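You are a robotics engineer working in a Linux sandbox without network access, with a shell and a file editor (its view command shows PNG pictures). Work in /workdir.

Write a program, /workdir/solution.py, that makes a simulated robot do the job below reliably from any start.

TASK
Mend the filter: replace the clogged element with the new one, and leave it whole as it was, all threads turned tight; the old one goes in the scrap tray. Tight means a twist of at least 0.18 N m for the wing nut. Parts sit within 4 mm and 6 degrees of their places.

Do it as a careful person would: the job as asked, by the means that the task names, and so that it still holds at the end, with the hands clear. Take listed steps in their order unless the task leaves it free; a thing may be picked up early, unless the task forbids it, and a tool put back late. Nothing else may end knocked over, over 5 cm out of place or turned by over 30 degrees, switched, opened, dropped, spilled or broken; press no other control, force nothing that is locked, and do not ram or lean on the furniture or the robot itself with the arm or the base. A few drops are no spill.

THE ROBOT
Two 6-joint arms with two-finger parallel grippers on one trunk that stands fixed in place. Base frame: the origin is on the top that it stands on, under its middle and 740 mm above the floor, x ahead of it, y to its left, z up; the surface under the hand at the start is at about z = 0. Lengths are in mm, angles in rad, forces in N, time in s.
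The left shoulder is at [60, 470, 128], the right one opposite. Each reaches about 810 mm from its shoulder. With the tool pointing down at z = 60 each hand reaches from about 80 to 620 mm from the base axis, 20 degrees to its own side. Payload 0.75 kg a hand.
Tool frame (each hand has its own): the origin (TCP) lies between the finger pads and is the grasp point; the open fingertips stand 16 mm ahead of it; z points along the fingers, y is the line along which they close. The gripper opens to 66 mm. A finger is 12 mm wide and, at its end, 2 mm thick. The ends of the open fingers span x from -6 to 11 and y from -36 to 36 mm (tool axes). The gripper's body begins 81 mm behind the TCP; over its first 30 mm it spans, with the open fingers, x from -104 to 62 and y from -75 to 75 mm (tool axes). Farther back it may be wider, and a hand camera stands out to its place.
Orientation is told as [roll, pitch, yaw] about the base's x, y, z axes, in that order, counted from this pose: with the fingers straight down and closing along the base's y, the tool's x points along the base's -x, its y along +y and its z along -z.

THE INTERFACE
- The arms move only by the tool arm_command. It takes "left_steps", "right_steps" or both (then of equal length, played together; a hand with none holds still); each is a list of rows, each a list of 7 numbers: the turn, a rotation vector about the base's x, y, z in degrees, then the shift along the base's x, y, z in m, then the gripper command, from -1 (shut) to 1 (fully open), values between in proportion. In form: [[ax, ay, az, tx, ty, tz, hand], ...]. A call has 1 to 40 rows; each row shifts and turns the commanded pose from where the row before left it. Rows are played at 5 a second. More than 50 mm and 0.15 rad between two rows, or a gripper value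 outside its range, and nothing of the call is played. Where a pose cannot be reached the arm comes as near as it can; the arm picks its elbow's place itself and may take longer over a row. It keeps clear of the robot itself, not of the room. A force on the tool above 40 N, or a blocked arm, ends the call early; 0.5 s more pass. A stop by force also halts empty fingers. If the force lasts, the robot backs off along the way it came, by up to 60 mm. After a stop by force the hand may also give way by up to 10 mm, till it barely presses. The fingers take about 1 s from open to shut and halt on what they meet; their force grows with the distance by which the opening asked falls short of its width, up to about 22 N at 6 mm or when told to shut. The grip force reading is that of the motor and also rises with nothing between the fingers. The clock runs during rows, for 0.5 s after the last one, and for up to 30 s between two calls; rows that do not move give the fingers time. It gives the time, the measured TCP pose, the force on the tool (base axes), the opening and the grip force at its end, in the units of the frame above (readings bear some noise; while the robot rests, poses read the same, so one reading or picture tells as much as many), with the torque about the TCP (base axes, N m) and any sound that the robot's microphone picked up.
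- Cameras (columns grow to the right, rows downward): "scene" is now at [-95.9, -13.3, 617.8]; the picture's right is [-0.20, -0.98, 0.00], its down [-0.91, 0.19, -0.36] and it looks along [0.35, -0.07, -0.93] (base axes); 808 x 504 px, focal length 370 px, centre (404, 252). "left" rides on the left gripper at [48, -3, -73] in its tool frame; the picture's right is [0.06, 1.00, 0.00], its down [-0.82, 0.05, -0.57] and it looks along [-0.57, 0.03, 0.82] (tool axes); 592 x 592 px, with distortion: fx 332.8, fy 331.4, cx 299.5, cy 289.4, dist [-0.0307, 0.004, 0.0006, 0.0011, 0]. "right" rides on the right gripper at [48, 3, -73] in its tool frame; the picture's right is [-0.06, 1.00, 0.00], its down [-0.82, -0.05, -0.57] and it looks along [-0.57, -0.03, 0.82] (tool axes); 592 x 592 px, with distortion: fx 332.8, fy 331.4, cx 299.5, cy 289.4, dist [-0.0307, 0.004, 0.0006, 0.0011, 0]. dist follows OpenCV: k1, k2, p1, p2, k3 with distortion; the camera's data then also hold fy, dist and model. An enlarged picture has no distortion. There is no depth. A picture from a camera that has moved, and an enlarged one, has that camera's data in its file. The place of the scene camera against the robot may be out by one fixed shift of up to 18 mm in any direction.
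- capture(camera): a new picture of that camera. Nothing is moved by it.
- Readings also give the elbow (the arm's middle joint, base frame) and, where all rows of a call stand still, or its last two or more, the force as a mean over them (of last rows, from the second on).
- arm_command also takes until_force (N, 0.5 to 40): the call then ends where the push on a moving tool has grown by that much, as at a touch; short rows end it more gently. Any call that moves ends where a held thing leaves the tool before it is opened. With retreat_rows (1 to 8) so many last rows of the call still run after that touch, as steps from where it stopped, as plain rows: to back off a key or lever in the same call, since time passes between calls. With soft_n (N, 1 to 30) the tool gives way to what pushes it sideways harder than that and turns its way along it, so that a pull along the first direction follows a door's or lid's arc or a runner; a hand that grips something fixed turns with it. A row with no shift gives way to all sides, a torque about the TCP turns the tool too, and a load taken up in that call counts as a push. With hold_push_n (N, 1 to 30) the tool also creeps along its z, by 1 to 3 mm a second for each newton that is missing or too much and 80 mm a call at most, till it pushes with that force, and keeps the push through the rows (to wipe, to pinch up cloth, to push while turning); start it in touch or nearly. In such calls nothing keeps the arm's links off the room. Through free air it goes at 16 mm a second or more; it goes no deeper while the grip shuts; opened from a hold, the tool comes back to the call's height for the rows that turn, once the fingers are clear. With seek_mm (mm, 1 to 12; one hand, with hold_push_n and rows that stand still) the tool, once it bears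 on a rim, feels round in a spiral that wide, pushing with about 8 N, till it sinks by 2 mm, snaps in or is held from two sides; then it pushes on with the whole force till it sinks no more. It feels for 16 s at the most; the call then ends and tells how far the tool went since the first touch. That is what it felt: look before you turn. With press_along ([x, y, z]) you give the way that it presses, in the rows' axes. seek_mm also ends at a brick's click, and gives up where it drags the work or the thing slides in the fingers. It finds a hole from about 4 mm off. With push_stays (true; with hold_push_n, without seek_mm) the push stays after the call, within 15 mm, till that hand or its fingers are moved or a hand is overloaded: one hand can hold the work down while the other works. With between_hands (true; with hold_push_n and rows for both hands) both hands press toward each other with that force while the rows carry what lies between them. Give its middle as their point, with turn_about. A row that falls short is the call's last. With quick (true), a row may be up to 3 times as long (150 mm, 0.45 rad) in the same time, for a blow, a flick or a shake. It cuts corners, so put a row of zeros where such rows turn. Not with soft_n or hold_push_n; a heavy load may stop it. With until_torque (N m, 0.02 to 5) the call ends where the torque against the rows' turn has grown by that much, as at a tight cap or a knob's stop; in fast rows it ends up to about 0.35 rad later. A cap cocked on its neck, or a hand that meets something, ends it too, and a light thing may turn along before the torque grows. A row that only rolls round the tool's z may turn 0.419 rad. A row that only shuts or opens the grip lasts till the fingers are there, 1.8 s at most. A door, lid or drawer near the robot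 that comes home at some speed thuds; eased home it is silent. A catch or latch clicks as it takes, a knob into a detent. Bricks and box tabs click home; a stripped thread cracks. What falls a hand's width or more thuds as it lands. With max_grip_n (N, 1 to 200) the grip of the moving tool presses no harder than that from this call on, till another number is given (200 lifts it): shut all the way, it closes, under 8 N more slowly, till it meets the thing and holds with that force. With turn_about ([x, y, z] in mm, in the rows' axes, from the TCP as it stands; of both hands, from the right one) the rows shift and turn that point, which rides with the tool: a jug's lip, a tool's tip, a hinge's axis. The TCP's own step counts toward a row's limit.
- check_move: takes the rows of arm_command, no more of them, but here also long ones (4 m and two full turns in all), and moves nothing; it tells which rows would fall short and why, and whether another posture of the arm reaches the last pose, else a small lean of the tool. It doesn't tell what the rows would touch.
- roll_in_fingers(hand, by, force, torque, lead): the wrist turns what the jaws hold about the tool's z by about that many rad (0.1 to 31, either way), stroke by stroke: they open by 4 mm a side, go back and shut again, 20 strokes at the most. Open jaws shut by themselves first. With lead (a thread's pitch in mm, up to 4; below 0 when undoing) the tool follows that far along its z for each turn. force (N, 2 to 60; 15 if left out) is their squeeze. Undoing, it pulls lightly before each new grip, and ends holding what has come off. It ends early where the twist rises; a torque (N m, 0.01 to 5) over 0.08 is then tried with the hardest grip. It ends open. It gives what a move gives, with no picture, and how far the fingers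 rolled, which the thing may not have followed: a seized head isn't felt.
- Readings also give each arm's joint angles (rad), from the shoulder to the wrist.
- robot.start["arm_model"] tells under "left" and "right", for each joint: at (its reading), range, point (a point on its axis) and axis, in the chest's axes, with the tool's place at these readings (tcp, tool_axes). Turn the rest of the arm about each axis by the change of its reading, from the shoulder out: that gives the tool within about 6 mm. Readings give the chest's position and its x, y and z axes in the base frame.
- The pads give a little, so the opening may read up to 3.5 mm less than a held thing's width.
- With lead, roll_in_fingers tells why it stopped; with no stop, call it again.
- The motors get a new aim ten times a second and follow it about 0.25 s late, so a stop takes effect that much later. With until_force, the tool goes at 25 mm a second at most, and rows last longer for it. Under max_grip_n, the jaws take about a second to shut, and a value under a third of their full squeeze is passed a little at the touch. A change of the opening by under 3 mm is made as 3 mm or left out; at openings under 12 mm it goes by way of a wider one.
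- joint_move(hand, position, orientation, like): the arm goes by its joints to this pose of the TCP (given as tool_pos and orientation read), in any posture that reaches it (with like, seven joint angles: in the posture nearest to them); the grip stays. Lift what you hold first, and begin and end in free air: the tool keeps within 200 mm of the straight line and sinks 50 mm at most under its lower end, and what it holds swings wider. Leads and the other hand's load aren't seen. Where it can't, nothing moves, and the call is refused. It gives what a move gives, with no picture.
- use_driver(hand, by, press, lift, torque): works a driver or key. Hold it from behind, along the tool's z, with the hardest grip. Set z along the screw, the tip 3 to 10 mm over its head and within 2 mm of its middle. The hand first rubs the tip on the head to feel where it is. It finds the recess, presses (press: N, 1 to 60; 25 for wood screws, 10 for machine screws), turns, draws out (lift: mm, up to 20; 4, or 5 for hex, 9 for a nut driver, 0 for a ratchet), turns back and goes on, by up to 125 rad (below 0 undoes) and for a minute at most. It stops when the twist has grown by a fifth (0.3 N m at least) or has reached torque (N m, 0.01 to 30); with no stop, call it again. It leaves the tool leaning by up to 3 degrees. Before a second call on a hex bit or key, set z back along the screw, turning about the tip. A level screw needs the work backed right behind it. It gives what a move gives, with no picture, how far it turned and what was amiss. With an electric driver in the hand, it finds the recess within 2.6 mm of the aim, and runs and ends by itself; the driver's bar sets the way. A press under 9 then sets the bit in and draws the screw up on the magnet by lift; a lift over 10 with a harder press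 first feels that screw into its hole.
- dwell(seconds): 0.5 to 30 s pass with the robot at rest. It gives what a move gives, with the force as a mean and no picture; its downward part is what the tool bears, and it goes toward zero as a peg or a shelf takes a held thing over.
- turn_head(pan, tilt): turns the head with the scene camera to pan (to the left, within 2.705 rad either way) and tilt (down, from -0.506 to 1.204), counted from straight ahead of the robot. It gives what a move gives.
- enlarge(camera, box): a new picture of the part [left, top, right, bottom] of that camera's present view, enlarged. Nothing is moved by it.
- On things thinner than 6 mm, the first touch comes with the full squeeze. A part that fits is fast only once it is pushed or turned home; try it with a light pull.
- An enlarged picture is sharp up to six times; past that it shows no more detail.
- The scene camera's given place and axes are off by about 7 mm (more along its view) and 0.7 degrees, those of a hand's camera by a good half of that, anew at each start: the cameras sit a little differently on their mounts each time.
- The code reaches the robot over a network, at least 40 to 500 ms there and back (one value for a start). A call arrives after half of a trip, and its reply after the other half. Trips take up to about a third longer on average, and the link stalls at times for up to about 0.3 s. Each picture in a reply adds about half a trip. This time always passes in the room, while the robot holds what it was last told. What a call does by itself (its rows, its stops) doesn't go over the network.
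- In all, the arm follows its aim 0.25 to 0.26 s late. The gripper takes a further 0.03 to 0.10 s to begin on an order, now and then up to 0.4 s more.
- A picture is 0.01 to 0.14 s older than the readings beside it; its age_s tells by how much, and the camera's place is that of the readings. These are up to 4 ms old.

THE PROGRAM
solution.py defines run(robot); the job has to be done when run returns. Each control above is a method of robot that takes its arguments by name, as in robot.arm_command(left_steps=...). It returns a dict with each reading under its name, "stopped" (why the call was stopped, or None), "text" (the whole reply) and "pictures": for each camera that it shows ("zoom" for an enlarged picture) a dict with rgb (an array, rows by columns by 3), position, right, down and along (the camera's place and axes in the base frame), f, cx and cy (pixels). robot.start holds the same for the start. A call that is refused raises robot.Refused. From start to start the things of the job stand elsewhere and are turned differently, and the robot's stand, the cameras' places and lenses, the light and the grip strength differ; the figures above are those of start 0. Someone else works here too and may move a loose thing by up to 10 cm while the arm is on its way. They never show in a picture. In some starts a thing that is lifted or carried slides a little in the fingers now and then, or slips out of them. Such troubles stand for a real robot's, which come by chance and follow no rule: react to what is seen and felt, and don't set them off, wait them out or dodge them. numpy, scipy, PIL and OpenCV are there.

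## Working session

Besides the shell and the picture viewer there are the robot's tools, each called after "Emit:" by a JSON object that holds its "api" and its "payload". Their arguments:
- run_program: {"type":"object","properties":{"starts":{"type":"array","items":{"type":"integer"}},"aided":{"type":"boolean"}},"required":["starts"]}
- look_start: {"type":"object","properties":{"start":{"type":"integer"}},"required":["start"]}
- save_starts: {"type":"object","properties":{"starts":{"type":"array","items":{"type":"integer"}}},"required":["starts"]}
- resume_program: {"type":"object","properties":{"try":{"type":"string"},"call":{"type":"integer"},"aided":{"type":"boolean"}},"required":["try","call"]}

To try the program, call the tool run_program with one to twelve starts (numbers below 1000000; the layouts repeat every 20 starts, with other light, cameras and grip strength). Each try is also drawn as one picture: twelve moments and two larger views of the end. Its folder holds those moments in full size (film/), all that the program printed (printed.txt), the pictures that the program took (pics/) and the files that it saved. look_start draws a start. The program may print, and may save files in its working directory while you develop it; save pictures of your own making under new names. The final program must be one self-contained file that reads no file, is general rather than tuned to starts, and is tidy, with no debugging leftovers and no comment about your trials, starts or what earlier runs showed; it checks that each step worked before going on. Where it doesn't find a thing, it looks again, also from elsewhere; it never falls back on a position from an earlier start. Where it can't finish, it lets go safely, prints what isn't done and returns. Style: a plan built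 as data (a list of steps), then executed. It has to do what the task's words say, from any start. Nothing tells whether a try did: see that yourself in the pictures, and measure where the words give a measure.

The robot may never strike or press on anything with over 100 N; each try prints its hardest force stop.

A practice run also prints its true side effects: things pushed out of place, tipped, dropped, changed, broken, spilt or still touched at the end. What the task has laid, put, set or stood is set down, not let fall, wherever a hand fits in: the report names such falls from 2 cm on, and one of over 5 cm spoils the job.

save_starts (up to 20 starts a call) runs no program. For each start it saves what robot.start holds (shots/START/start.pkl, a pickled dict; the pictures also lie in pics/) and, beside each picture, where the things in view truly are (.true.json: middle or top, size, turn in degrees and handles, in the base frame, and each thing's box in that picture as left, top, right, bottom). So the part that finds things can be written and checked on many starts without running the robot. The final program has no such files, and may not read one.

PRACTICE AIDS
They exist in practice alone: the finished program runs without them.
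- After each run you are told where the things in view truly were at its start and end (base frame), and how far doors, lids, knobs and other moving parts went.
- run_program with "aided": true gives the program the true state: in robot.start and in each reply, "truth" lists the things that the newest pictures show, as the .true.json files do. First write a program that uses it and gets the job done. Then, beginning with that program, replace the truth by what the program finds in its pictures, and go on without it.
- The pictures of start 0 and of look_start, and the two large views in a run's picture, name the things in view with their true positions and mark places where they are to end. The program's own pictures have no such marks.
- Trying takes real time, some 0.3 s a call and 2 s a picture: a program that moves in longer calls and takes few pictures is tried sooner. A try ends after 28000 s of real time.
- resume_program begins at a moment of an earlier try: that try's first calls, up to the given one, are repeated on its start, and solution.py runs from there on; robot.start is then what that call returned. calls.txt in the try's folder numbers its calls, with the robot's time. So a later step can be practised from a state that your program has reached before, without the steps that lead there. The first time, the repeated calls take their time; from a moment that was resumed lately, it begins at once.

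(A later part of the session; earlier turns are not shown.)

```bash
cd /workdir && cat src/40_arm.py src/50_hand.py
```

```text
# ---------------------------------------------------------------- arms

JOINTS = [0, 1, 3, 4, 5, 6]
DEAD_BAND = np.array([5.3, 13.0, 8.0, 1.0, 1.0, 6.0]) / 1000
SAG = np.array([0.0, -17.0, -10.0, 0.0, -1.0, 0.0]) / 1000
FULL_OPENING = 66.0
ROLL_LIMIT = 2.95
LEAST_BEND = 0.42


class Trouble(Exception):
    """Something did not work, and may be tried again."""


class Link:
    """The robot, with the newest of all its readings."""

    def __init__(self, robot):
        self.robot, self.state = robot, dict(robot.start)

    def call(self, control, **arguments):
        try:
            reply = getattr(self.robot, control)(**arguments)
        except self.robot.Refused as refusal:
            raise Trouble(f"{control} was refused: {refusal}") from refusal
        self.state.update(reply)
        return reply

    def picture(self, camera, box=None):
        if box is None:
            return self.call("capture", camera=camera)["pictures"][camera]
        return self.call("enlarge", camera=camera, box=box)["pictures"]["zoom"]


class Arm:
    """One arm. Its joints sag and trail their command by a dead band, which every move makes up for."""

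    def __init__(self, link, side):
        self.link, self.side = link, side
        model, chest = link.state["arm_model"][side], np.array(link.state["chest position"])
        self.zero = np.array(model["at"])[JOINTS]
        self.limits = np.array(model["range"])[JOINTS]
        self.limits[2, 0] = 0.15
        self.pivots = np.array(model["point"])[JOINTS] + chest
        self.axes = np.array([unit(axis) for axis in np.array(model["axis"])[JOINTS]])
        self.tool_zero = Pose(rot(rotvec(np.array(model["tool_axes"]).T)), np.array(model["tcp"]) + chest)
        self.shoulder = self.pivots[1]
        self.inwards = -np.sign(self.shoulder[1])
        self.roll_sign = np.sign(self.axes[5] @ -self.tool_zero.z)
        self.sag = SAG.copy()
        self.command, self.command_known = self.joints + self.sag, False
        self.grip = 1.0

    def reading(self, name):
        return np.array(self.link.state[f"{self.side}_{name}"], float)

    @property
    def read_pose(self):
        turn = Rotation.from_euler("xyz", self.reading("orientation")).as_matrix()
        return Pose(turn @ FINGERS_DOWN, self.reading("tool_pos"))

    @property
    def opening(self):
        return float(self.reading("opening"))

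    @property
    def twist(self):
        """The torque against a clockwise turn, with the wrist's own friction in it."""
        return float(self.reading("moment")[2])

    @property
    def joints(self):
        return self.inverse(self.read_pose, self.reading("joint angles")[JOINTS])[0]

    def bearing(self, place):
        return np.arctan2(place[1] - self.shoulder[1], place[0] - self.shoulder[0])

    def reach_to(self, place):
        return apart(place, self.shoulder)

    def forward(self, joints):
        """The tool's pose and its Jacobian."""
        chain, axes, pivots = Pose(), [], []
        for axis, pivot, turn in zip(self.axes, self.pivots, rot(self.axes * (joints - self.zero)[:, None])):
            axes.append(chain.R @ axis)
            pivots.append(chain(pivot))
            chain = chain @ Pose(turn, pivot - turn @ pivot)
        tool = chain @ self.tool_zero
        return tool, np.vstack([np.cross(axes, tool.p - np.array(pivots)).T, np.array(axes).T])

    def inverse(self, pose, joints):
        """Joint angles near the given ones for a pose, and whether they reach it; the place goes before the turn."""
        joints, scale = np.array(joints, float), np.repeat([1.0, 60.0], 3)
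        low, high = self.limits.T
        for _ in range(25):
            tool, jacobian = self.forward(joints)
            miss = np.r_[pose.p - tool.p, rotvec(pose.R @ tool.R.T)] * scale
            if np.abs(miss).max() < 0.01:
                return joints, True
            jacobian = jacobian * scale[:, None]
            for _ in range(2):
                step = np.linalg.solve(jacobian.T @ jacobian + 4 * np.eye(6), jacobian.T @ miss)
                jacobian = jacobian * ~((joints <= low) & (step < 0) | (joints >= high) & (step > 0))
            joints = np.clip(joints + step / max(1, np.abs(step).max() / 0.4), low, high)
        return joints, False

    def joints_for(self, pose, joints):
        """Joint angles near the given ones that bring the TCP to a pose's place, turned as nearly as can be."""
        joints = self.inverse(pose, joints)[0]
        if np.linalg.norm(self.forward(joints)[0].p - pose.p) > 8:
            raise Trouble("the arm does not reach so far")
        return joints

    def posture(self, pose):
        """Joint angles with the elbow up for a pose, and whether they reach it with elbow and wrist bent."""
        seed = np.array([self.bearing(pose.p) * np.sign(self.axes[0][2]), 0.2, 1.2, 0.0, 1.7, 0.0])
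        tool = self.forward(seed)[0]
        twist = Pose(tool.R.T @ swing(pose.z, tool.z) @ pose.R).yaw
        seed[5] = np.clip(-twist * self.roll_sign, -ROLL_LIMIT, ROLL_LIMIT)
        joints, reached = self.inverse(pose, seed)
        room = np.minimum(joints - self.limits[:, 0], self.limits[:, 1] - joints).min()
        return joints, reached and room > 0.06 and min(joints[2], joints[4]) > LEAST_BEND

    def send(self, commands, still=1, **options):
        """Plays one row for each joint command, and tells whether the call was stopped."""
        commands = [self.command] + list(commands)
        commands += commands[-1:] * still
        aims = [self.forward(command)[0] for command in commands]
        rows = [[float(x) for x in (*np.degrees(rotvec(b.R @ a.R.T)), *((b.p - a.p) / 1000), self.grip)]
                for a, b in zip(aims, aims[1:])]
        for first in range(0, len(rows), 40):
            reply = self.link.call("arm_command", **{self.side + "_steps": rows[first:first + 40]}, **options)
            self.command = commands[:first + 41][-1]
            if reply["stopped"] or "out of reach" in reply["text"] or "hold_push_n" in options:
                self.command, self.command_known = self.joints + self.sag / 2, False
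                if "on the row's line" in (reply["stopped"] or ""):
                    here = self.forward(self.command)[0].p
                    self.command = commands[np.argmin([np.linalg.norm(aim.p - here) for aim in aims])]
                return True
        return False

    def follow(self, path, free=True, **options):
        """Takes the joints along a path; in free air it learns how far they sag."""
        last, command, commands = self.joints, self.command, []
        way, run = np.zeros(6), np.zeros(6)
        for joints in path:
            step = np.where(np.abs(joints - last) > 0.0008, joints - last, 0.0)
            run = np.where(step * way < 0, 0.0, run) + np.abs(step)
            way = np.where(step != 0, np.sign(step), way)
            command = np.where(step != 0, joints + self.sag + DEAD_BAND * way, command)
            last = last + step
            commands.append(command)
        stopped = self.send(self.in_short_rows(commands), **options)
        if free and not stopped:
            shortfall = np.clip(last - self.joints, -0.01, 0.01)
            self.sag = np.clip(self.sag + 0.5 * shortfall * (run > 0.002), SAG - 0.025, SAG + 0.025)
        return stopped

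    def in_short_rows(self, commands):
        rows, last = [], self.command
        for command in commands:
            a, b = self.forward(last)[0], self.forward(command)[0]
            count = int(max(np.linalg.norm(b.p - a.p) / 45, np.linalg.norm(rotvec(b.R @ a.R.T)) / 0.14)) + 1
            rows += [last + (command - last) * (k + 1) / count for k in range(count)]
            last = command
        return rows

    def through(self, postures, step=30.0, **options):
        """Moves the TCP along straight lines from posture to posture."""
        path, start = [], self.joints
        for end in postures:
            a, b = self.forward(start)[0], self.forward(end)[0]
            turn = max(np.linalg.norm(rotvec(b.R @ a.R.T)), abs(end[5] - start[5]) / 2)
            count = int(np.ceil(max(np.linalg.norm(b.p - a.p) / step, turn / 0.12, 1)))
            for share in np.arange(1, count + 1) / count:
                blend = start + share * (end - start)
                path.append(self.joints_for(Pose(self.forward(blend)[0].R, a.p + share * (b.p - a.p)), blend))
            start = end
        return self.follow(path, **options)

    def jump(self, joints):
        """Goes by the joints to a posture in free air, after which the command is known exactly."""
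        aim = self.forward(joints + self.sag)[0]
        angles = Rotation.from_matrix(aim.R @ FINGERS_DOWN).as_euler("xyz")
        reply = self.link.call("joint_move", hand=self.side, position=aim.p.tolist(), orientation=angles.tolist(),
                               like=np.insert(joints, 2, 0.0).tolist())
        self.command_known = not reply["stopped"]
        self.command = (joints if self.command_known else self.joints) + self.sag

    def make_command_known(self):
        if not self.command_known:
            self.jump(self.joints)

    def relax(self):
        """Leaves each joint where it is, with its command in the middle of its dead band."""
        self.send([self.joints + self.sag], still=0)

    def roll(self, by, rate=0.4, **options):
        """Turns the last joint alone; by > 0 is counter-clockwise seen from above."""
        by, start, goal = by * self.roll_sign, self.command, self.command.copy()
        goal[5] = np.clip(self.joints[5] + by + DEAD_BAND[5] * np.sign(by), -ROLL_LIMIT - 0.05, ROLL_LIMIT + 0.05)
        count = int(abs(goal[5] - start[5]) / rate) + 1
        return self.send([start + (goal - start) * (k + 1) / count for k in range(count)], **options)

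    def turn_on(self, by):
        """Takes the last joint's command a little farther, whatever holds the joint back."""
        return self.send([self.command + np.eye(6)[5] * by * self.roll_sign], still=3)

    def set_opening(self, opening, **options):
        self.grip = 2 * min(opening, FULL_OPENING) / FULL_OPENING - 1
        self.send([], still=2, **options)


def hand_points():
    """Points on the open gripper, what is mounted on it and the wrist, in the tool's frame."""
    fingers = [block(np.linspace(*xs, 3), (-y, y), [z]) for xs, y, z in (
        ((-6, 11), 36, 16), ((-16, 13), 46, -5), ((-26, 15), 56, -25), ((-35, 25), 66, -55))]
    rail = block((-35, 0, 30), np.linspace(-75, 75, 10), (-81, -111))
    bracket = [block([x], (-23, 0, 23), [z]) for x, z in ((-52, -90), (-70, -81), (-88, -93), (-106, -105), (-100, -135))]
    camera = block((44, 62), (-12, 12), (-66, -90))
    return np.vstack(fingers + bracket + [rail, camera, lathe((40, -150), (55, -200), (55, -240), sides=10)])


HAND_POINTS = hand_points()
FINGERTIPS = HAND_POINTS[HAND_POINTS[:, 2] > 0]
TIP_ROOM = 3.0
MOST_PIXELS_A_MM = 5.0


def tool_pose(place, yaw, lean=0.0):
    """Fingers down with the camera looking towards yaw; a lean swings the fingertips that way too."""
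    return Pose(rot(UP * yaw) @ rot([0, -np.radians(lean), 0]) @ FINGERS_DOWN, place)


class Hand(Arm):
    """An arm with its camera, and what the pictures have told about the errors of its readings."""

    def __init__(self, link, side):
        super().__init__(link, side)
        self.wide = View(link.state["pictures"][side])
        self.lens, self.lens_share = self.read_pose.inv @ self.wide.camera, 0.0
        self.gains = self.wide.gains
        self.skew, self.offset = np.eye(3), np.zeros(3)
        self.held, self.gripped, self.in_hand, self.lean = None, None, None, 0
        self.knows_filter = self.resting = False

    # -------- where it is

    def skew_at(self, place):
        heading = rot(UP * self.bearing(place))
        return heading @ self.skew @ heading.T

    @property
    def pose(self):
        read = self.read_pose
        return Pose(self.skew_at(read.p) @ read.R, read.p + self.offset)

    def as_read(self, pose):
        return Pose(self.skew_at(pose.p - self.offset).T @ pose.R, pose.p - self.offset)

    def correct(self, move):
        """Takes note that the tool truly is at move @ pose."""
        true, read = move @ self.pose, self.read_pose
        heading = rot(UP * self.bearing(read.p))
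        self.skew, self.offset = heading.T @ true.R @ read.R.T @ heading, true.p - read.p

    # -------- what it holds

    @property
    def load(self):
        """The pose of the held part."""
        return self.pose @ self.in_hand

    @property
    def outline(self):
        """Points on the hand and on what it holds, in the tool's frame."""
        return np.vstack([HAND_POINTS, self.in_hand(self.held.envelope)]) if self.held else HAND_POINTS

    def hold(self, part, gripped_at, lean):
        """Takes note of a part, which fingers shut across its axis set square, and of the lean to put it down with."""
        grip = gripped_at.inv @ part.pose
        if abs(grip.z[1]) < 0.5:
            grip = Pose(swing(grip.z, grip.z * [1, 0, 1]) @ grip.R, grip.p * [1, 0, 1])
        self.gripped = self.in_hand = grip
        self.held, self.lean, part.place = part, lean, "hand"

    def see_load(self, view):
        """Sees how far the held part has slid between the pads, and whether it has clearly tipped."""
        view, middle = view.taken_from(self.lens), self.held.middle
        bodies = [(self.held.shape, self.in_hand), (finger_shape(self.opening), Pose())]
        slid, share = locate(view, bodies, 0, [self.in_hand], 8, [3, 1, 3, 0.5, 0.5, 3], middle)
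        if share < 0.85:
            starts = [self.gripped.turned(rot([0, tip, 0]), np.zeros(3)) for tip in (0, -0.2, 0.2)]
            tipped, tipped_share = locate(view, bodies, 0, starts, 8, [3, 1, 3, 1, 3, 3], middle)
            if tipped_share > share + 0.12:
                slid, share = tipped, tipped_share
        if share > GOOD_SHARE:
            self.in_hand = slid

    def holding_at(self, place):
        """The pose of the tool that has the held part upright with its foot at a place."""
        load = self.load
        return self.pose.turned(swing(load.z, UP), load.p).shifted(place - load.p)

    def laying(self, place, yaw):
        """The pose of the tool that has the held part on a place, or as near as the fingertips allow."""
        pose = tool_pose(np.zeros(3), yaw, self.lean)
        pose = pose.shifted(place - self.held.underside(pose @ self.in_hand))
        return pose.shifted(UP * max(0.0, place[2] + TIP_ROOM - pose(FINGERTIPS)[:, 2].min()))

    # -------- short moves

    def go(self, goal, **options):
        """Moves straight to a pose nearby."""
        return self.through([self.joints_for(self.as_read(goal), self.joints)], **options)

    def settle(self, goal, across=0.8, along=2.0, tries=4, **options):
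        """Moves to a pose nearby until it is there within so many mm across and along the vertical."""
        for _ in range(tries):
            miss = self.pose.p - goal.p
            turn = np.linalg.norm(rotvec(self.pose.R @ goal.R.T))
            if np.hypot(*miss[:2]) < across and abs(miss[2]) < along and turn < 0.025:
                break
            if self.go(goal, **options):
                raise Trouble("the hand met something on its way")

    def touch_down(self, goal):
        """Goes down to a pose, but not beyond a touch; tells whether it touched something."""
        for _ in range(6):
            before = self.pose.p[2]
            if not self.go(goal, step=2.5, free=False, until_force=6):
                return self.pose.p[2] > goal.p[2] + 4
            if before - self.pose.p[2] < 0.8:
                return True
        return True

    def ease_to(self, goal, stride=6.0):
        """Goes up or down to a pose in short strides while the soft arm follows; tells whether it did to the end."""
        rise = goal.p[2] - self.pose.p[2]
        for left in np.linspace(rise, 0, int(abs(rise) / stride) + 2)[1:]:
            aim = goal.shifted(-UP * left)
            if self.go(aim, step=3, free=False) or (aim.p[2] - self.pose.p[2]) * np.sign(rise) > 5:
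                return False
        return True

    # -------- its camera

    def view(self, box=None):
        view = View(self.link.picture(self.side, box), self.gains)
        view.camera, self.gains = self.pose @ self.lens, view.gains
        return view

    def look(self, points, margin, most_pixels_a_mm=MOST_PIXELS_A_MM):
        """An enlarged picture of some points and so many mm around them."""
        wide = self.wide.taken_from(self.pose @ self.lens)
        scale = wide.f / max(wide.camera.inv(points)[:, 2].mean(), 60)
        return self.view(box_around(wide, points, margin * scale + 12, max(0.42, scale / most_pixels_a_mm)))

    @property
    def bodies(self):
        """What rides in front of the camera: the held part, then the fingers."""
        load = [(self.held.shape, self.load)] if self.held else []
        return load + [(finger_shape(self.opening), self.pose)]

    def find_lens(self):
        """Finds where the camera sits from how it sees the open fingers, until it has had a clear view of them."""
        if self.lens_share > 0.8:
            return
        view = self.look(self.pose(block((-20, 12), (-42, 42), (16, -5))), 6, np.inf)
        fingers, share = locate(view, self.bodies, 0, [self.pose], 12, [5, 5, 5, 0.4, 0.4, 0.4], np.array([0, 0, 16.0]))
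        if share > max(self.lens_share, 0.4):
            self.lens, self.lens_share = fingers.inv @ view.camera, share
```

```bash
cd /workdir && cat src/60_bench.py
```

```text
# ---------------------------------------------------------------- the parts

YAWS = np.radians(np.arange(0, 360, 15))
SMALL_LEANS = (0, 7, 14)
ALL_LEANS = (0, -7, 7, -14, 14, -21, 21, -28, 28)
TIP_FROM, TIP_TO = -44, 54
SEAT_TOLERANCE = 2.5

Grip = namedtuple("Grip", "hand pose lean")


@dataclass(eq=False)
class Part:
    """A loose part of the filter.

    level counts the parts under it. top_grip (where it is width wide), side_grip (for when it has fallen over)
    and hollow (where its bore begins) are heights above its foot.
    """
    name: str
    shape: list
    colour: str
    level: int
    seat: float
    radius: float
    height: float
    top_grip: float
    width: float
    side_grip: float
    hollow: float = 0.0
    fallen_tilts: tuple = (90,)
    two_ended: bool = False
    winged: bool = False
    is_scrap: bool = False
    place: str = None
    pose: Pose = None

    @property
    def middle(self):
        return UP * self.height / 2

    @property
    def seated(self):
        return self.place == "filter" and abs(self.pose.p[2] - self.seat) < SEAT_TOLERANCE

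    @property
    def fallen(self):
        return self.pose.tilt > 45

    @property
    def yaws(self):
        return YAWS[:12] if self.winged else YAWS[:1]

    @property
    def envelope(self):
        return lathe((self.radius, 0), (self.radius, self.height), sides=12)

    def grip_point(self, pose):
        return pose(UP * (self.side_grip if 45 < pose.tilt < 150 else self.top_grip))

    def forget(self):
        self.place = self.pose = None

    def showing(self, foot):
        """Its shape without what is down in the filter's bowl, with its foot at a height."""
        sunk = BOWL_RIM - foot if self.radius < BOWL_RADIUS else 0.0
        return [replace(solid, points=np.maximum(solid.points, [-np.inf, -np.inf, sunk])) for solid in self.shape]

    def underside(self, pose):
        """The place under its middle, as low as its lowest point."""
        return np.r_[pose(self.middle)[:2], pose(all_points(self.shape))[:, 2].min()]

    def resting(self, place, yaw, tilt):
        """Its pose on a place, with its top tipped towards yaw."""
        pose = Pose(rot(UP * yaw) @ rot([0, np.radians(tilt), 0]))
        return pose.shifted(place - self.underside(pose))

    def rests(self, place):
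        """Its poses on a place, in one group for each way of resting."""
        return [[self.resting(place, yaw, tilt) for yaw in (YAWS if tilt else self.yaws)] for tilt in (0, *self.fallen_tilts)]

    def come_to_rest(self, pose, floor):
        """The pose at rest on a floor that is nearest to a pose."""
        tilt = min((0, *self.fallen_tilts, 180 * self.two_ended), key=lambda tilt: abs(tilt - pose.tilt)) % 180
        rest = self.resting(UP * floor, pose.yaw, tilt)
        return rest.shifted((self.grip_point(pose) - self.grip_point(rest)) * LEVEL)

    def lean_after(self, lean):
        """The lean with which it is put down after a grip with a lean; from TIP_FROM, that stands it up."""
        return min(TIP_TO, lean + self.pose.tilt) if lean == TIP_FROM else lean

    def tool_poses(self, pose, lean):
        """The poses of the tool that grip it; a nut that is yet to be put down may get any yaw."""
        if pose.tilt < 45:
            yaws = pose.yaw + np.array([-0.5, 0.5]) * np.pi if self.winged and pose is self.pose else YAWS
            return [tool_pose(self.grip_point(pose) + UP * 0.12 * abs(lean), yaw, lean) for yaw in yaws]
        if lean == TIP_FROM:
            turns = (0, 180) if self.two_ended else (0,)
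        else:
            turns = (0, 180, 90, 270) if self.height < 30 else (0, 180)
        poses = [tool_pose(self.grip_point(pose), pose.yaw + np.radians(turn), lean) for turn in turns]
        sunk = max(0.0, self.underside(pose)[2] + TIP_ROOM - poses[0](FINGERTIPS)[:, 2].min())
        return [tool.shifted(tool.z * sunk / tool.z[2]) for tool in poses]


def job_parts():
    """From the bottom of the filter up."""
    element = dict(level=0, seat=40, radius=27.5, height=66, top_grip=62, width=55.2, side_grip=33, two_ended=True)
    return {part.name: part for part in (
        Part("clogged element", element_shape("black", "brown"), "brown", is_scrap=True, **element),
        Part("new element", element_shape("yellow", "cream"), "yellow", **element),
        Part("spring", spring_shape(), "steel", level=1, seat=106, radius=14, height=16,
             top_grip=18.5, width=27.1, side_grip=8, two_ended=True),
        Part("cover", cover_shape(), "blue", level=2, seat=76, radius=39, height=68,
             top_grip=70, width=32.5, side_grip=64, hollow=50),
        Part("wing nut", nut_shape(), "brass", level=3, seat=144, radius=22, height=24,
             top_grip=18.5, width=17.2, side_grip=16, fallen_tilts=(90, 119), winged=True))}


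# ---------------------------------------------------------------- the bench

class Bench:
    """What stands where, as last seen, and the ways to get at it."""

    def __init__(self, link, hands):
        self.link, self.hands, self.parts = link, hands, job_parts()
        self.filter = self.tray = self.leaflet = self.overview = None
        self.head, self.scene_shift, self.gains = None, np.zeros(3), (1.0, 1.0, 1.0)
        self.taken_spots, self.failed_grips = [], []

    # -------- what is where

    def parts_on(self, *places, without=None):
        return [part for part in self.parts.values() if part.place in places and part is not without]

    def seat_of(self, part):
        return self.filter.shifted(UP * part.seat)

    def goal_of(self, part):
        return self.tray.shifted(UP * TRAY_FLOOR) if part.is_scrap else self.seat_of(part)

    def is_on_stud(self, place):
        return apart(place, self.filter.p) < 20

    def note(self, part, pose):
        """Takes note that a part rests at about a pose."""
        middle = pose(part.middle)
        if self.is_on_stud(middle):
            part.place, part.pose = "filter", standing(self.filter.p + UP * pose.p[2], pose.yaw)
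        elif np.all(np.abs(self.tray.inv(middle)[:2]) < (66, 71)):
            part.place, part.pose = "tray", part.come_to_rest(pose, TRAY_FLOOR)
        else:
            on_plate = np.all(np.abs(self.filter.inv(middle)[:2]) < (54, 74))
            part.place, part.pose = "table", part.come_to_rest(pose, PLATE_TOP * on_plate)

    def is_open(self, place):
        """Whether a loose thing can stand there, as neither the filter nor the leaflet does."""
        if self.filter is not None and apart(place, self.filter.p) < 45:
            return False
        return self.leaflet is None or not np.all(np.abs(self.leaflet.inv(place)[:2] - (300, 0)) < (390, 215))

    def filter_shape(self, without=None):
        """The base with what sits on it; only the base and a seated cover are sure enough to measure by."""
        solids, top = list(BASE), BOWL_RIM
        for part in self.parts_on("filter", without=without):
            weight = 0.5 * (part.name == "cover" and part.seated)
            solids += placed(part.showing(part.pose.p[2]), self.filter.inv @ part.pose, weight)
            top = part.pose.p[2] + part.height
        return solids + (stud_shape(top) if top < STUD_TOP else [])

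    def among_others(self, view, shape, pose):
        """A body with those that may hide it, from far to near, and its number."""
        bodies = [(shape, pose)] + [(part.shape, part.pose) for part in self.parts_on("table") if part.shape is not shape]
        if self.filter is not None:
            bodies.append((self.filter_shape(), self.filter))
        bodies.sort(key=lambda body: -apart(body[1].p, view.camera.p))
        return bodies, [solids is shape for solids, _ in bodies].index(True)

    def look_alikes(self):
        """The known bodies that a search could take for a part."""
        bodies = [(part.shape, part.pose) for part in self.parts_on("table", "tray")]
        if self.filter is not None:
            bodies += [(self.filter_shape()[1:], self.filter), (MAST_FOOT, standing(self.hands[0].offset))]
        return bodies + ([] if self.leaflet is None else [(LEAFLET, self.leaflet)])

    # -------- searching; a camera is a function that gives a view, or with a box an enlarged one

    def turn_head(self, pan, tilt):
        if self.head != (pan, tilt):
            self.link.call("turn_head", pan=pan, tilt=tilt)
            self.head = (pan, tilt)

    def scene_view(self, box=None):
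        view = View(self.link.picture("scene", box), self.gains)
        view.camera, self.gains = view.camera.shifted(self.scene_shift), view.gains
        return view

    def search_table(self, camera, shape, colour, rests, marked=None, beyond=-np.inf):
        """Yields (pose, share) for each place where a shape may be, in one of its groups of rest poses."""
        points, wide = all_points(shape), camera()
        slack = [20, 20, 15 if self.filter is None else 4, 0.7, 0.7, 10]
        places = likely_places(wide, marked or shape, colour, self.look_alikes())
        for place in [place for place in places if place[0] > beyond and self.is_open(place)][:5]:
            view = camera(box_around(wide, points + place, 24, 0.2))
            bodies, own = self.among_others(view, shape, standing(place))
            yield best_of(locate(view, bodies, own, [rest.shifted(place) for rest in group], 35, slack,
                                 points.mean(axis=0) * UP) for group in rests)

    def search_stud(self, camera, part):
        """Looks whether a part sits on the stud. Returns its pose there and its share."""
        view = camera(box_around(camera(), self.filter(all_points(BASE + stud_shape(0))), 24, 0.2))
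        bodies = [(self.filter_shape(without=part), self.filter), (part.showing(part.seat), self.seat_of(part))]
        base = locate(view, bodies, 0, [self.filter], 20, [8, 8, 4, 0.7, 0.7, 2], UP * 70)[0]
        starts = [standing(self.seat_of(part).p + UP * rise, yaw) for yaw in part.yaws for rise in (0, 8)[:1 + part.winged]]
        return locate(view.taken_from(self.filter @ base.inv @ view.camera), bodies, 1, starts, 3,
                      [0.7, 0.7, 3, 1, 1, 15], part.middle)

    def search_part(self, camera, part):
        if len(self.parts_on("filter")) == part.level:
            yield self.search_stud(camera, part)
        yield from self.search_table(camera, part.shape, part.colour, part.rests(np.zeros(3)))

    # -------- planning

    def obstacles(self, hand, part, at_stud=False):
        """Envelopes of all that a hand has to keep clear of while it deals with a part."""
        clouds = [self.filter(cloud) for cloud in FILTER_ENVELOPES] + [self.tray(wall) for wall in TRAY_WALLS]
        clouds += [MAST + hand.offset, ARM_FOOT + hand.shoulder * LEVEL + hand.offset]
        clouds += [other.pose(other.envelope) for other in self.parts_on("table", "tray", "filter", without=part)
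                   if not (at_stud and other.place == "filter")]
        if self.leaflet is not None:
            clouds.append(self.leaflet(LEAFLET_FRAME))
        return [Solid(cloud) for cloud in clouds]

    def handiest(self, hand, part, poses):
        """Of poses of the tool at one place, the one with most room for hand and arm: (cost, pose), or None."""
        if not poses or hand.reach_to(poses[0].p) > 580 + 4 * (180 - poses[0].tilt):
            return None
        at_stud = self.is_on_stud(poses[0].p)
        lift = UP * (STUD_TOP + 14 - part.seat if at_stud else 80)
        obstacles, best = self.obstacles(hand, part, at_stud), (np.inf, None)
        for pose in poses:
            wrist = pose([0, 0, -200])
            forearm = wrist - UP * 45 + np.outer((50, 100), unit((hand.shoulder - wrist) * LEVEL))
            points = np.vstack([pose(HAND_POINTS), forearm])
            room = np.min([obstacle.distance(points) for obstacle in obstacles], axis=0)
            cost = max(0.0, 30 - room[pose.inv(points)[:, 2] < -20].min()) ** 2 / 15
            cost += 50 * (part.place != "hand" and abs(pose.R[:, 1] @ part.pose.z) > 0.7)
            cost += 25 * sum(grip.hand is hand and apart(grip.pose.p, pose.p) < 30 and abs(wrap(grip.pose.yaw - pose.yaw)) < 0.6
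                             for grip in self.failed_grips)
            if min(room.min(), points[:, 2].min()) < 2 or cost >= best[0]:
                continue
            for goal in (pose.shifted(lift), pose):
                joints, reached = hand.posture(hand.as_read(goal))
                cost += abs(joints[5]) + 30 * max(0.0, 0.8 - joints[2]) if reached else np.inf
            if cost < best[0]:
                best = (cost, pose)
        return best if best[1] else None

    def route(self, part, start, end, leans):
        """The handiest grip on a part at one pose that also serves at another, if one is given; or None."""
        best = (np.inf, None)
        for lean in leans:
            for hand in self.hands:
                if 2 * abs(lean) < best[0]:
                    there = self.handiest(hand, part, part.tool_poses(end, lean)) if end else (0.0, None)
                    here = there and self.handiest(hand, part, part.tool_poses(start, lean))
                    if here and 2 * abs(lean) + here[0] + there[0] < best[0]:
                        best = (2 * abs(lean) + here[0] + there[0], Grip(hand, here[1], lean))
        return best[1]

    def way_on(self, part, pose):
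        """The grip that takes a standing part to its goal or tips a fallen one up; or None."""
        if pose.tilt > 45:
            return self.route(part, pose, None, [TIP_FROM])
        return self.route(part, pose, self.goal_of(part), ALL_LEANS if part.is_scrap else SMALL_LEANS)

    def free_spots(self, hand):
        """Yields bare places on the table for the part that a hand holds, the handiest first."""
        part, goal = hand.held, self.goal_of(hand.held).p
        spots = block(np.arange(-80, 520, 20), np.arange(-440, 441, 20), [0])
        room = np.min([obstacle.distance(spots + UP * 5) for obstacle in self.obstacles(hand, part)], axis=0) - part.radius
        pixels = self.overview.project(spots[:, None] + lathe((part.radius + 25, 0), (part.radius, 0), (8, 0), sides=16))
        free = np.all(self.overview.shows(pixels) & (shade(self.overview.sample(pixels), "green") > 0.3), axis=1)
        free &= (room > 35) & (hand.reach_to(spots) > 220) & (apart(spots, hand.offset) > 120)
        for place in self.taken_spots:
            free &= apart(spots, place) > 90
        cost = apart(spots, self.filter.p) + 3 * np.maximum(0, 70 - room)
        for user in {hand, hand if hand.reach_to(goal) < 560 else min(self.hands, key=lambda other: other.reach_to(goal))}:
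            cost += np.maximum(0, user.reach_to(spots) - 380) ** 2 / 100
        while free.any():
            spot = spots[free][np.argmin(cost[free])]
            free &= apart(spots, spot) > 45
            yield spot

    def landing(self, hand, onward):
        """A free spot for the held part, with a way on from it if so asked, and the tool's pose there; or None."""
        part = hand.held

        def rest_after(pose):
            return part.come_to_rest(pose @ hand.in_hand, 0.0)

        for spot in self.free_spots(hand):
            poses = [hand.laying(spot, yaw) for yaw in YAWS]
            if onward and rest_after(poses[0]).tilt > 45:
                poses = [pose for pose in poses if self.way_on(part, rest_after(pose))]
            best = self.handiest(hand, part, poses)
            if best and (not onward or best[0] < 20 and self.way_on(part, rest_after(best[1]))):
                return spot, best[1]
        return None
```

```bash
cd /workdir && cat src/70_job.py src/90_main.py
```

```text
# ---------------------------------------------------------------- the job

HEAD_POSES = ((0.0, 1.0), (-0.55, 1.1), (0.55, 1.1))
FIXTURE_YAWS = np.radians(np.arange(-90, 90, 15))
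SHUT = 8.0
THREAD_LENGTH = 8.0
TIGHT = 0.18
FIRM = 2 * TIGHT
MOST_STROKES = 30


class Job:
    def __init__(self, robot):
        self.link = Link(robot)
        self.hands = [Hand(self.link, side) for side in ("right", "left")]
        self.bench = Bench(self.link, self.hands)

    # -------- getting about

    def cross(self, hand, goal):
        """Takes a hand up, over whatever stands between, and down to a pose."""
        end = hand.posture(hand.as_read(goal))[0]
        blends, places = np.linspace(hand.joints, end, 9), np.linspace(hand.pose.p, goal.p, 9)
        turns, heights = [hand.forward(blend)[0].R for blend in blends], []
        for turn, place in zip(turns, places):
            points = Pose(turn, place * LEVEL)(hand.outline)
            heights.append((np.where(apart(points, self.bench.filter.p) < 90, STUD_TOP + 20, 90) - points[:, 2]).max())
        places[:, 2] = np.maximum(places[:, 2], [max(heights[max(k - 1, 0):k + 2]) for k in range(9)])
        postures = [hand.joints_for(Pose(turn, place - hand.offset), blend) for turn, place, blend in zip(turns, places, blends)]
        hand.resting = False
        stopped = hand.through(postures + [end])
        self.feel_grip(hand)
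        if stopped and np.linalg.norm(hand.pose.p - goal.p) > 25:
            raise Trouble("the hand met something on its way")
        hand.make_command_known()

    def rest(self, hand):
        if not hand.resting:
            pose = tool_pose(hand.shoulder * [1, 0.92, 0] + [150, 0, 350] + hand.offset, hand.inwards * np.pi / 4)
            if self.bench.filter is None:
                hand.jump(hand.posture(pose)[0])
            else:
                self.cross(hand, pose)
            hand.resting = True

    def travel(self, hand, goal):
        for other in self.hands:
            if other is not hand:
                self.rest(other)
        self.cross(hand, goal)

    def let_go(self, hand):
        """Opens the fingers and draws them up, clear of what they held."""
        hand.set_opening(FULL_OPENING)
        hand.held = None
        hand.go(hand.pose.shifted(UP * 38), step=10, free=False)
        hand.make_command_known()

    # -------- looking

    def head_cameras(self):
        """Yields the head's camera from one head pose after another, with the hands out of its sight."""
        self.stand_clear()
        for pan, tilt in HEAD_POSES:
            self.bench.turn_head(pan, tilt)
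            yield self.bench.scene_view

    def all_cameras(self):
        """After the head's camera, yields that of each hand from above the filter, looking this way and that."""
        yield from self.head_cameras()
        centre = self.bench.filter.p
        for hand in sorted(self.hands, key=lambda hand: hand.reach_to(centre)):
            place = hand.shoulder * LEVEL + unit((centre - hand.shoulder) * LEVEL) * min(hand.reach_to(centre) - 60, 420)
            for turn in (0.0, 1.3, 2.6, -1.3, -2.6):
                self.travel(hand, tool_pose(place + UP * 290, hand.bearing(centre) + turn))
                yield hand.view

    def find_fixture(self, shape, colour, yaws, **options):
        """Searches the table for something that is no part of the job's. Returns its pose, or None."""
        rests = [[standing(np.zeros(3), yaw) for yaw in yaws]]
        pose, share = best_of((found for camera in self.head_cameras()
                               for found in self.bench.search_table(camera, shape, colour, rests, **options)), GOOD_SHARE)
        return pose if share > GOOD_SHARE else None

    def find_tray(self):
        found = self.find_fixture(TRAY, "red", FIXTURE_YAWS)
        if found is None:
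            raise Trouble("the scrap tray is not to be seen")
        self.bench.tray = standing(found.p * LEVEL, found.yaw)

    def find(self, part):
        """Searches for a part whose place is not known."""
        if part.place is None:
            pose, share = best_of((found for camera in self.all_cameras()
                                   for found in self.bench.search_part(camera, part)), SURE_SHARE)
            if share < GOOD_SHARE:
                raise Trouble(f"the {part.name} is not to be seen")
            self.bench.note(part, pose)

    def pin(self, hand, doubt, part=None):
        """Corrects a hand's pose by how its camera sees the filter's base. Returns the picture."""
        bench = self.bench
        doubt = doubt if hand.knows_filter else 45
        points = np.vstack([bench.filter(all_points(BASE)), bench.filter.p + UP * (STUD_TOP + 10)])
        view = hand.look(np.vstack([points, hand.load(hand.held.envelope)]) if hand.held else points, doubt)
        seen = [(part.showing(part.pose.p[2]), part.pose)] if part else []
        bodies = [(bench.filter_shape(without=part), bench.filter)] + seen + hand.bodies
        found, share = locate(view, bodies, 0, [bench.filter], doubt, [15, 15, 15, 4, 4, 4], UP * 70)
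        if share < 0.45:
            hand.knows_filter = False
            raise Trouble("the filter is not seen from the hand")
        hand.correct(bench.filter @ found.inv)
        for other in self.hands:
            if not other.knows_filter:
                other.offset = hand.offset.copy()
        hand.knows_filter = True
        return view.taken_from(hand.pose @ hand.lens)

    def sight(self, hand, part, doubt):
        """Looks where a part is, which is within doubt mm of where it was."""
        bench, in_filter = self.bench, part.place == "filter"
        if in_filter:
            view = self.pin(hand, doubt, part)
            bodies = [(bench.filter_shape(without=part), bench.filter), (part.showing(part.pose.p[2]), part.pose)]
            starts = [standing(part.pose.p, yaw) for yaw in part.yaws]
            found, share = locate(view, bodies + hand.bodies, 1, starts, 3, [0.7, 0.7, 4, 1, 1, 15], part.middle)
        else:
            view = hand.look(part.pose(part.envelope), doubt + 6)
            bodies, own = bench.among_others(view, part.shape, part.pose)
            groups = [[part.pose]] + (part.rests(part.underside(part.pose)) if doubt > 10 else [])
            found, share = best_of((locate(view, bodies + hand.bodies, own, group, doubt, [15, 15, 8, 3, 3, 15], part.middle)
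                                    for group in groups), SURE_SHARE)
        if share < (0.35 if in_filter else 0.5):
            part.forget()
            raise Trouble(f"the {part.name} is not where it was")
        bench.note(part, found)
        if not in_filter:
            hand.offset = hand.offset + UP * (part.grip_point(part.pose) - part.grip_point(found))[2]

    def feel_grip(self, hand):
        """Makes sure that the fingers still hold their part."""
        part = hand.held
        if part and hand.opening < SHUT:
            hand.held = None
            part.forget()
            raise Trouble(f"the {part.name} has slipped out of the fingers")

    def check_grip(self, hand, view=None):
        self.feel_grip(hand)
        hand.see_load(view or hand.look(hand.load(hand.held.envelope), 10))

    def is_bare(self, hand, spot):
        ring = spot + lathe(*[(radius, 0) for radius in np.arange(5, hand.held.radius + 20, 6)], sides=24)
        view = hand.look(np.vstack([ring, hand.load(hand.held.envelope)]), 8)
        self.check_grip(hand, view)
        pixels = view.project(ring)
        pixels = pixels[view.shows(pixels)]
        pixels = pixels[~covered(view, hand.bodies, 15)[tuple(pixels.astype(int).T[::-1])]]
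        return len(pixels) < 10 or np.mean(shade(view.sample(pixels[None]), "green") > 0.2) > 0.9

    # -------- taking

    def any_grip(self, part, leans=ALL_LEANS):
        grip = self.bench.route(part, part.pose, None, leans)
        if grip is None:
            raise Trouble(f"the {part.name} is out of reach")
        return grip

    def approach(self, part, grip):
        """Brings the open fingers down around a part."""
        hand, planned, point = grip.hand, part.pose, part.grip_point(part.pose)
        top = planned(all_points(part.shape))[:, 2].max() - grip.pose.p[2]
        above = STUD_TOP - grip.pose.p[2] if part.place == "filter" else top
        self.bench.failed_grips.append(grip)
        self.travel(hand, grip.pose.shifted(UP * (above + (55 if hand.knows_filter else 70))))
        hand.find_lens()
        for rise, doubt, near in ((top + 26, 30, (2.0, 4.0)), (0, 10, (1.0, 1.5)), (0, 6, (1.0, 1.5))):
            self.sight(hand, part, doubt)
            shift, alike = part.grip_point(part.pose) - point, planned.z @ part.pose.z
            turn = wrap(part.pose.yaw - planned.yaw, np.pi) if part.winged or part.fallen else 0.0
            if part.place != "filter" and (np.linalg.norm(shift) > 30 or abs(turn) > 0.5
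                                           or (abs(alike) if part.two_ended else alike) < 0.85):
                raise Trouble(f"the {part.name} lies otherwise than thought")
            hand.settle(grip.pose.turned(rot(UP * turn), point).shifted(shift + UP * rise), *near, step=10)
        self.bench.failed_grips.pop()

    def pinch(self, hand, part):
        hand.set_opening(0)
        if hand.opening < SHUT or not part.fallen and abs(hand.opening - part.width) > 4:
            raise Trouble(f"the fingers did not shut on the {part.name}")

    def lift(self, hand, part, gripped_at, lean):
        rise = STUD_TOP + 12 - part.pose.p[2] if part.place == "filter" else 30
        hand.hold(part, gripped_at, part.lean_after(lean))
        hand.go(gripped_at.shifted(UP * rise), step=7, free=False)
        self.check_grip(hand)

    def take(self, part, grip):
        hand = grip.hand
        self.approach(part, grip)
        if part.fallen:
            hand.go(hand.pose.shifted(-UP * 4), step=2, free=False)
        self.pinch(hand, part)
        self.lift(hand, part, hand.pose, grip.lean)
        return hand

    def pick_up(self, part):
        """Takes a part so that it can go to its goal; if need be, first stands it up or passes it on by the table."""
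        for _ in range(5):
            grip = self.bench.way_on(part, part.pose)
            if grip and not part.fallen:
                return self.take(part, grip)
            self.set_aside(self.take(part, grip or self.any_grip(part)))
        raise Trouble(f"the {part.name} cannot be brought to its place")

    # -------- putting

    def hover_over_goal(self, hand, height):
        """Carries the held part to so many mm above its goal."""
        part = hand.held
        best = self.bench.handiest(hand, part, part.tool_poses(self.bench.goal_of(part), hand.lean))
        if best is None:
            raise Trouble(f"there is no room to put the {part.name} down")
        self.travel(hand, best[1].shifted(UP * height))

    def set_down(self, hand, spot):
        part, pose = hand.held, hand.laying(spot, hand.pose.yaw)
        hand.settle(pose.shifted(UP * 14), 4, 4, step=15)
        touched = hand.touch_down(pose.shifted(-UP * 14))
        self.feel_grip(hand)
        if not touched:
            raise Trouble(f"the {part.name} found nothing to stand on")
        self.bench.note(part, hand.load)
        self.let_go(hand)
        if hand.lean in ALL_LEANS:
            self.sight(hand, part, 12)

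    def set_aside(self, hand):
        """Puts the held part on a bare spot of the table, if possible one from which it can go on."""
        for _ in range(4):
            landing = self.bench.landing(hand, onward=True) or self.bench.landing(hand, onward=False)
            if landing is None:
                break
            spot, pose = landing
            self.travel(hand, pose.shifted(UP * 80))
            if self.is_bare(hand, spot):
                return self.set_down(hand, spot)
            self.bench.taken_spots.append(spot)
        raise Trouble(f"there is no free place for the {hand.held.name}")

    def line_up(self, hand, height):
        """Holds the part upright on the stud's axis, with its foot at a height."""
        place = self.bench.filter.p + UP * height
        for _ in range(5):
            self.check_grip(hand, self.pin(hand, 12))
            load = hand.load
            if apart(load(UP * hand.held.hollow), place) < 0.6 and abs(load.p[2] - height) < 2.5 and load.tilt < 1.5:
                return
            hand.settle(hand.holding_at(place), 0.5, 2.0, step=8)

    def slide_on(self, hand):
        """Lowers the held part over the stud until it stands on its seat, or the nut on its thread."""
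        part = hand.held
        seat = self.bench.seat_of(part).p + UP * THREAD_LENGTH * part.winged
        self.hover_over_goal(hand, STUD_TOP + 20 - part.seat)
        for height in sorted({STUD_TOP + 6, STUD_TOP + 6 - part.hollow}, reverse=True):
            self.line_up(hand, height)
        for _ in range(3):
            hand.ease_to(hand.holding_at(seat - UP * 4))
            self.feel_grip(hand)
            if hand.load.p[2] < seat[2] + 3:
                return self.bench.note(part, standing(seat, hand.load.yaw))
            hand.send([], still=3, hold_push_n=8, seek_mm=3, press_along=[0, 0, -1])
        raise Trouble(f"the {part.name} does not go down over the stud")

    # -------- turning the nut

    def reach_for_nut(self, nut):
        grip = self.any_grip(nut, leans=[0])
        self.approach(nut, grip)
        return grip.hand

    def grip_hub(self, hand, nut, way):
        """Rolls the open fingers to where a half turn that way begins, and shuts them between the wings."""
        middle = -way * hand.roll_sign * np.pi / 2
        for _ in range(3):
            self.sight(hand, nut, 6)
            square = wrap(nut.pose.yaw + np.pi / 2 - hand.pose.yaw, np.pi) * hand.roll_sign + hand.joints[5]
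            by = (middle + wrap(square - middle + 0.15 * np.sign(middle), np.pi) - 0.15 * np.sign(middle)
                  - hand.joints[5]) * hand.roll_sign
            if abs(by) < 0.3:
                break
            hand.roll(by)
        hand.settle(tool_pose(nut.grip_point(nut.pose), hand.pose.yaw + by), 1.2, 1.5, step=6)
        self.pinch(hand, nut)
        hand.relax()

    def roll_back(self, hand, way):
        hand.set_opening(FULL_OPENING)
        hand.make_command_known()
        hand.roll(-way * np.pi)

    def twist_home(self, hand, friction):
        """Turns the gripped nut on in small steps until it is firm; tells whether it is."""
        for _ in range(24):
            if hand.twist - friction > FIRM or -hand.joints[5] * hand.roll_sign > ROLL_LIMIT - 0.03:
                break
            hand.turn_on(-0.05)
        return hand.twist - friction > FIRM

    # -------- the steps of the plan

    def ready_cameras(self):
        for hand in self.hands:
            self.rest(hand)
            for _ in range(3):
                hand.find_lens()
                if hand.lens_share > SURE_SHARE:
                    break
                hand.roll(hand.inwards * 0.7)

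    def survey(self):
        bench, cover = self.bench, self.bench.parts["cover"]
        self.stand_clear()
        bench.filter = bench.leaflet = None
        for part in bench.parts.values():
            part.forget()
        cover_on = placed(cover.shape, standing(UP * cover.seat))
        found = self.find_fixture(BASE + cover_on, "blue", FIXTURE_YAWS, marked=cover_on)
        if found is None:
            raise Trouble("the filter is not to be seen")
        bench.scene_shift = bench.scene_shift - UP * found.p[2]
        bench.filter = standing(found.p * LEVEL, found.yaw)
        for name in ("clogged element", "spring", "cover", "wing nut"):
            bench.note(bench.parts[name], bench.seat_of(bench.parts[name]))
        bench.overview = next(self.head_cameras())()
        bench.leaflet = self.find_fixture(LEAFLET, "paper", np.radians(np.arange(-40, 41, 10)), beyond=found.p[0])
        self.find_tray()
        self.find(bench.parts["new element"])

    def unscrew(self, nut):
        """Turns the nut until it rises no more and follows a light pull, then puts it aside."""
        self.find(nut)
        if nut.place != "filter":
            return
        hand, heights = self.reach_for_nut(nut), []
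        for _ in range(MOST_STROKES):
            self.grip_hub(hand, nut, 1)
            heights.append(nut.pose.p[2] - nut.seat)
            if len(heights) > 3 and heights[-1] > 0.7 * THREAD_LENGTH and heights[-1] - heights[-4] < 0.9:
                gripped_at = hand.pose
                if hand.ease_to(gripped_at.shifted(UP * 11)):
                    self.lift(hand, nut, gripped_at, 0)
                    return self.set_aside(hand)
                hand.relax()
            hand.roll(np.pi)
            self.roll_back(hand, 1)
        raise Trouble("the wing nut does not come free")

    def take_off(self, part):
        self.find(part)
        if part.place == "filter":
            self.set_aside(self.take(part, self.any_grip(part)))

    def scrap(self, part):
        bench = self.bench
        self.find_tray()
        self.find(part)
        if part.place == "tray":
            return
        hand = self.pick_up(part)
        self.hover_over_goal(hand, 80)
        view = hand.look(bench.tray(all_points(TRAY)), 80)
        self.check_grip(hand, view)
        found, share = locate(view, [(TRAY, bench.tray)] + hand.bodies, 0, [bench.tray], 80, [20, 20, 8, 2, 2, 15], UP * 30)
        if share < 0.4:
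            raise Trouble("the scrap tray is not where it was")
        bench.tray = standing(found.p * LEVEL, found.yaw)
        hand.settle(hand.holding_at(bench.tray.p + UP * 60), 4, 8)
        self.set_down(hand, bench.goal_of(part).p)
        if part.place != "tray":
            raise Trouble(f"the {part.name} is not in the scrap tray")

    def fit(self, part):
        self.find(part)
        if part.place != "filter":
            hand = self.pick_up(part)
            self.slide_on(hand)
            self.let_go(hand)
            self.sight(hand, part, 8)
        if not part.seated and not part.winged:
            self.take_off(part)
            raise Trouble(f"the {part.name} was not down on its seat")

    def tighten(self, nut):
        self.fit(nut)
        hand, free_twists = self.reach_for_nut(nut), [0.15]
        for _ in range(MOST_STROKES):
            self.grip_hub(hand, nut, -1)
            if not hand.roll(-np.pi, rate=0.15, until_torque=TIGHT):
                free_twists.append(hand.twist)
            elif self.twist_home(hand, np.median(free_twists)) and abs(hand.opening - nut.width) < 6:
                break
            self.roll_back(hand, -1)
        else:
            raise Trouble("the wing nut does not get tight")
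        self.let_go(hand)
        self.sight(hand, nut, 8)
        if not nut.seated:
            raise Trouble("the wing nut is stuck above its seat")

    def stand_clear(self):
        for hand in self.hands:
            self.rest(hand)

    # -------- when something has gone wrong

    def make_safe(self):
        """Puts what is held on the table, and opens the fingers."""
        for hand in self.hands:
            if hand.held:
                self.set_aside(hand)
            elif hand.opening < FULL_OPENING - 2:
                self.let_go(hand)

    def let_go_where_it_is(self):
        """Lowers what is still held onto whatever is under it."""
        for hand in self.hands:
            if hand.held:
                hand.touch_down(hand.pose.shifted(-UP * (hand.held.underside(hand.load)[2] + 10)))
                self.let_go(hand)


# ---------------------------------------------------------------- the plan

ATTEMPTS = 8
PLAN = [
    ("get the hands' cameras ready", Job.ready_cameras, []),
    ("look over the bench", Job.survey, []),
    ("unscrew the wing nut", Job.unscrew, ["wing nut"]),
    ("take the cover off", Job.take_off, ["cover"]),
    ("take the spring off", Job.take_off, ["spring"]),
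    ("put the clogged element in the scrap tray", Job.scrap, ["clogged element"]),
    ("fit the new element", Job.fit, ["new element"]),
    ("put the spring back", Job.fit, ["spring"]),
    ("put the cover back", Job.fit, ["cover"]),
    ("put the wing nut on", Job.fit, ["wing nut"]),
    ("tighten the wing nut", Job.tighten, ["wing nut"]),
    ("take the hands clear", Job.stand_clear, []),
]


def carry_out(job, action, names, first=Job.make_safe):
    """Tries a step until it has worked; tells whether it has."""
    for _ in range(ATTEMPTS):
        try:
            first(job)
            action(job, *(job.bench.parts[name] for name in names))
            return True
        except Trouble as trouble:
            print(f"  {trouble}")
    return False


def run(robot):
    job = Job(robot)
    for number, (title, action, names) in enumerate(PLAN):
        print(title)
        if not carry_out(job, action, names):
            print("Not done: " + "; ".join(title for title, _, _ in PLAN[number:]))
            if not carry_out(job, Job.stand_clear, []):
                carry_out(job, Job.stand_clear, [], first=Job.let_go_where_it_is)
            return
    print("Done: the filter is mended.")
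```

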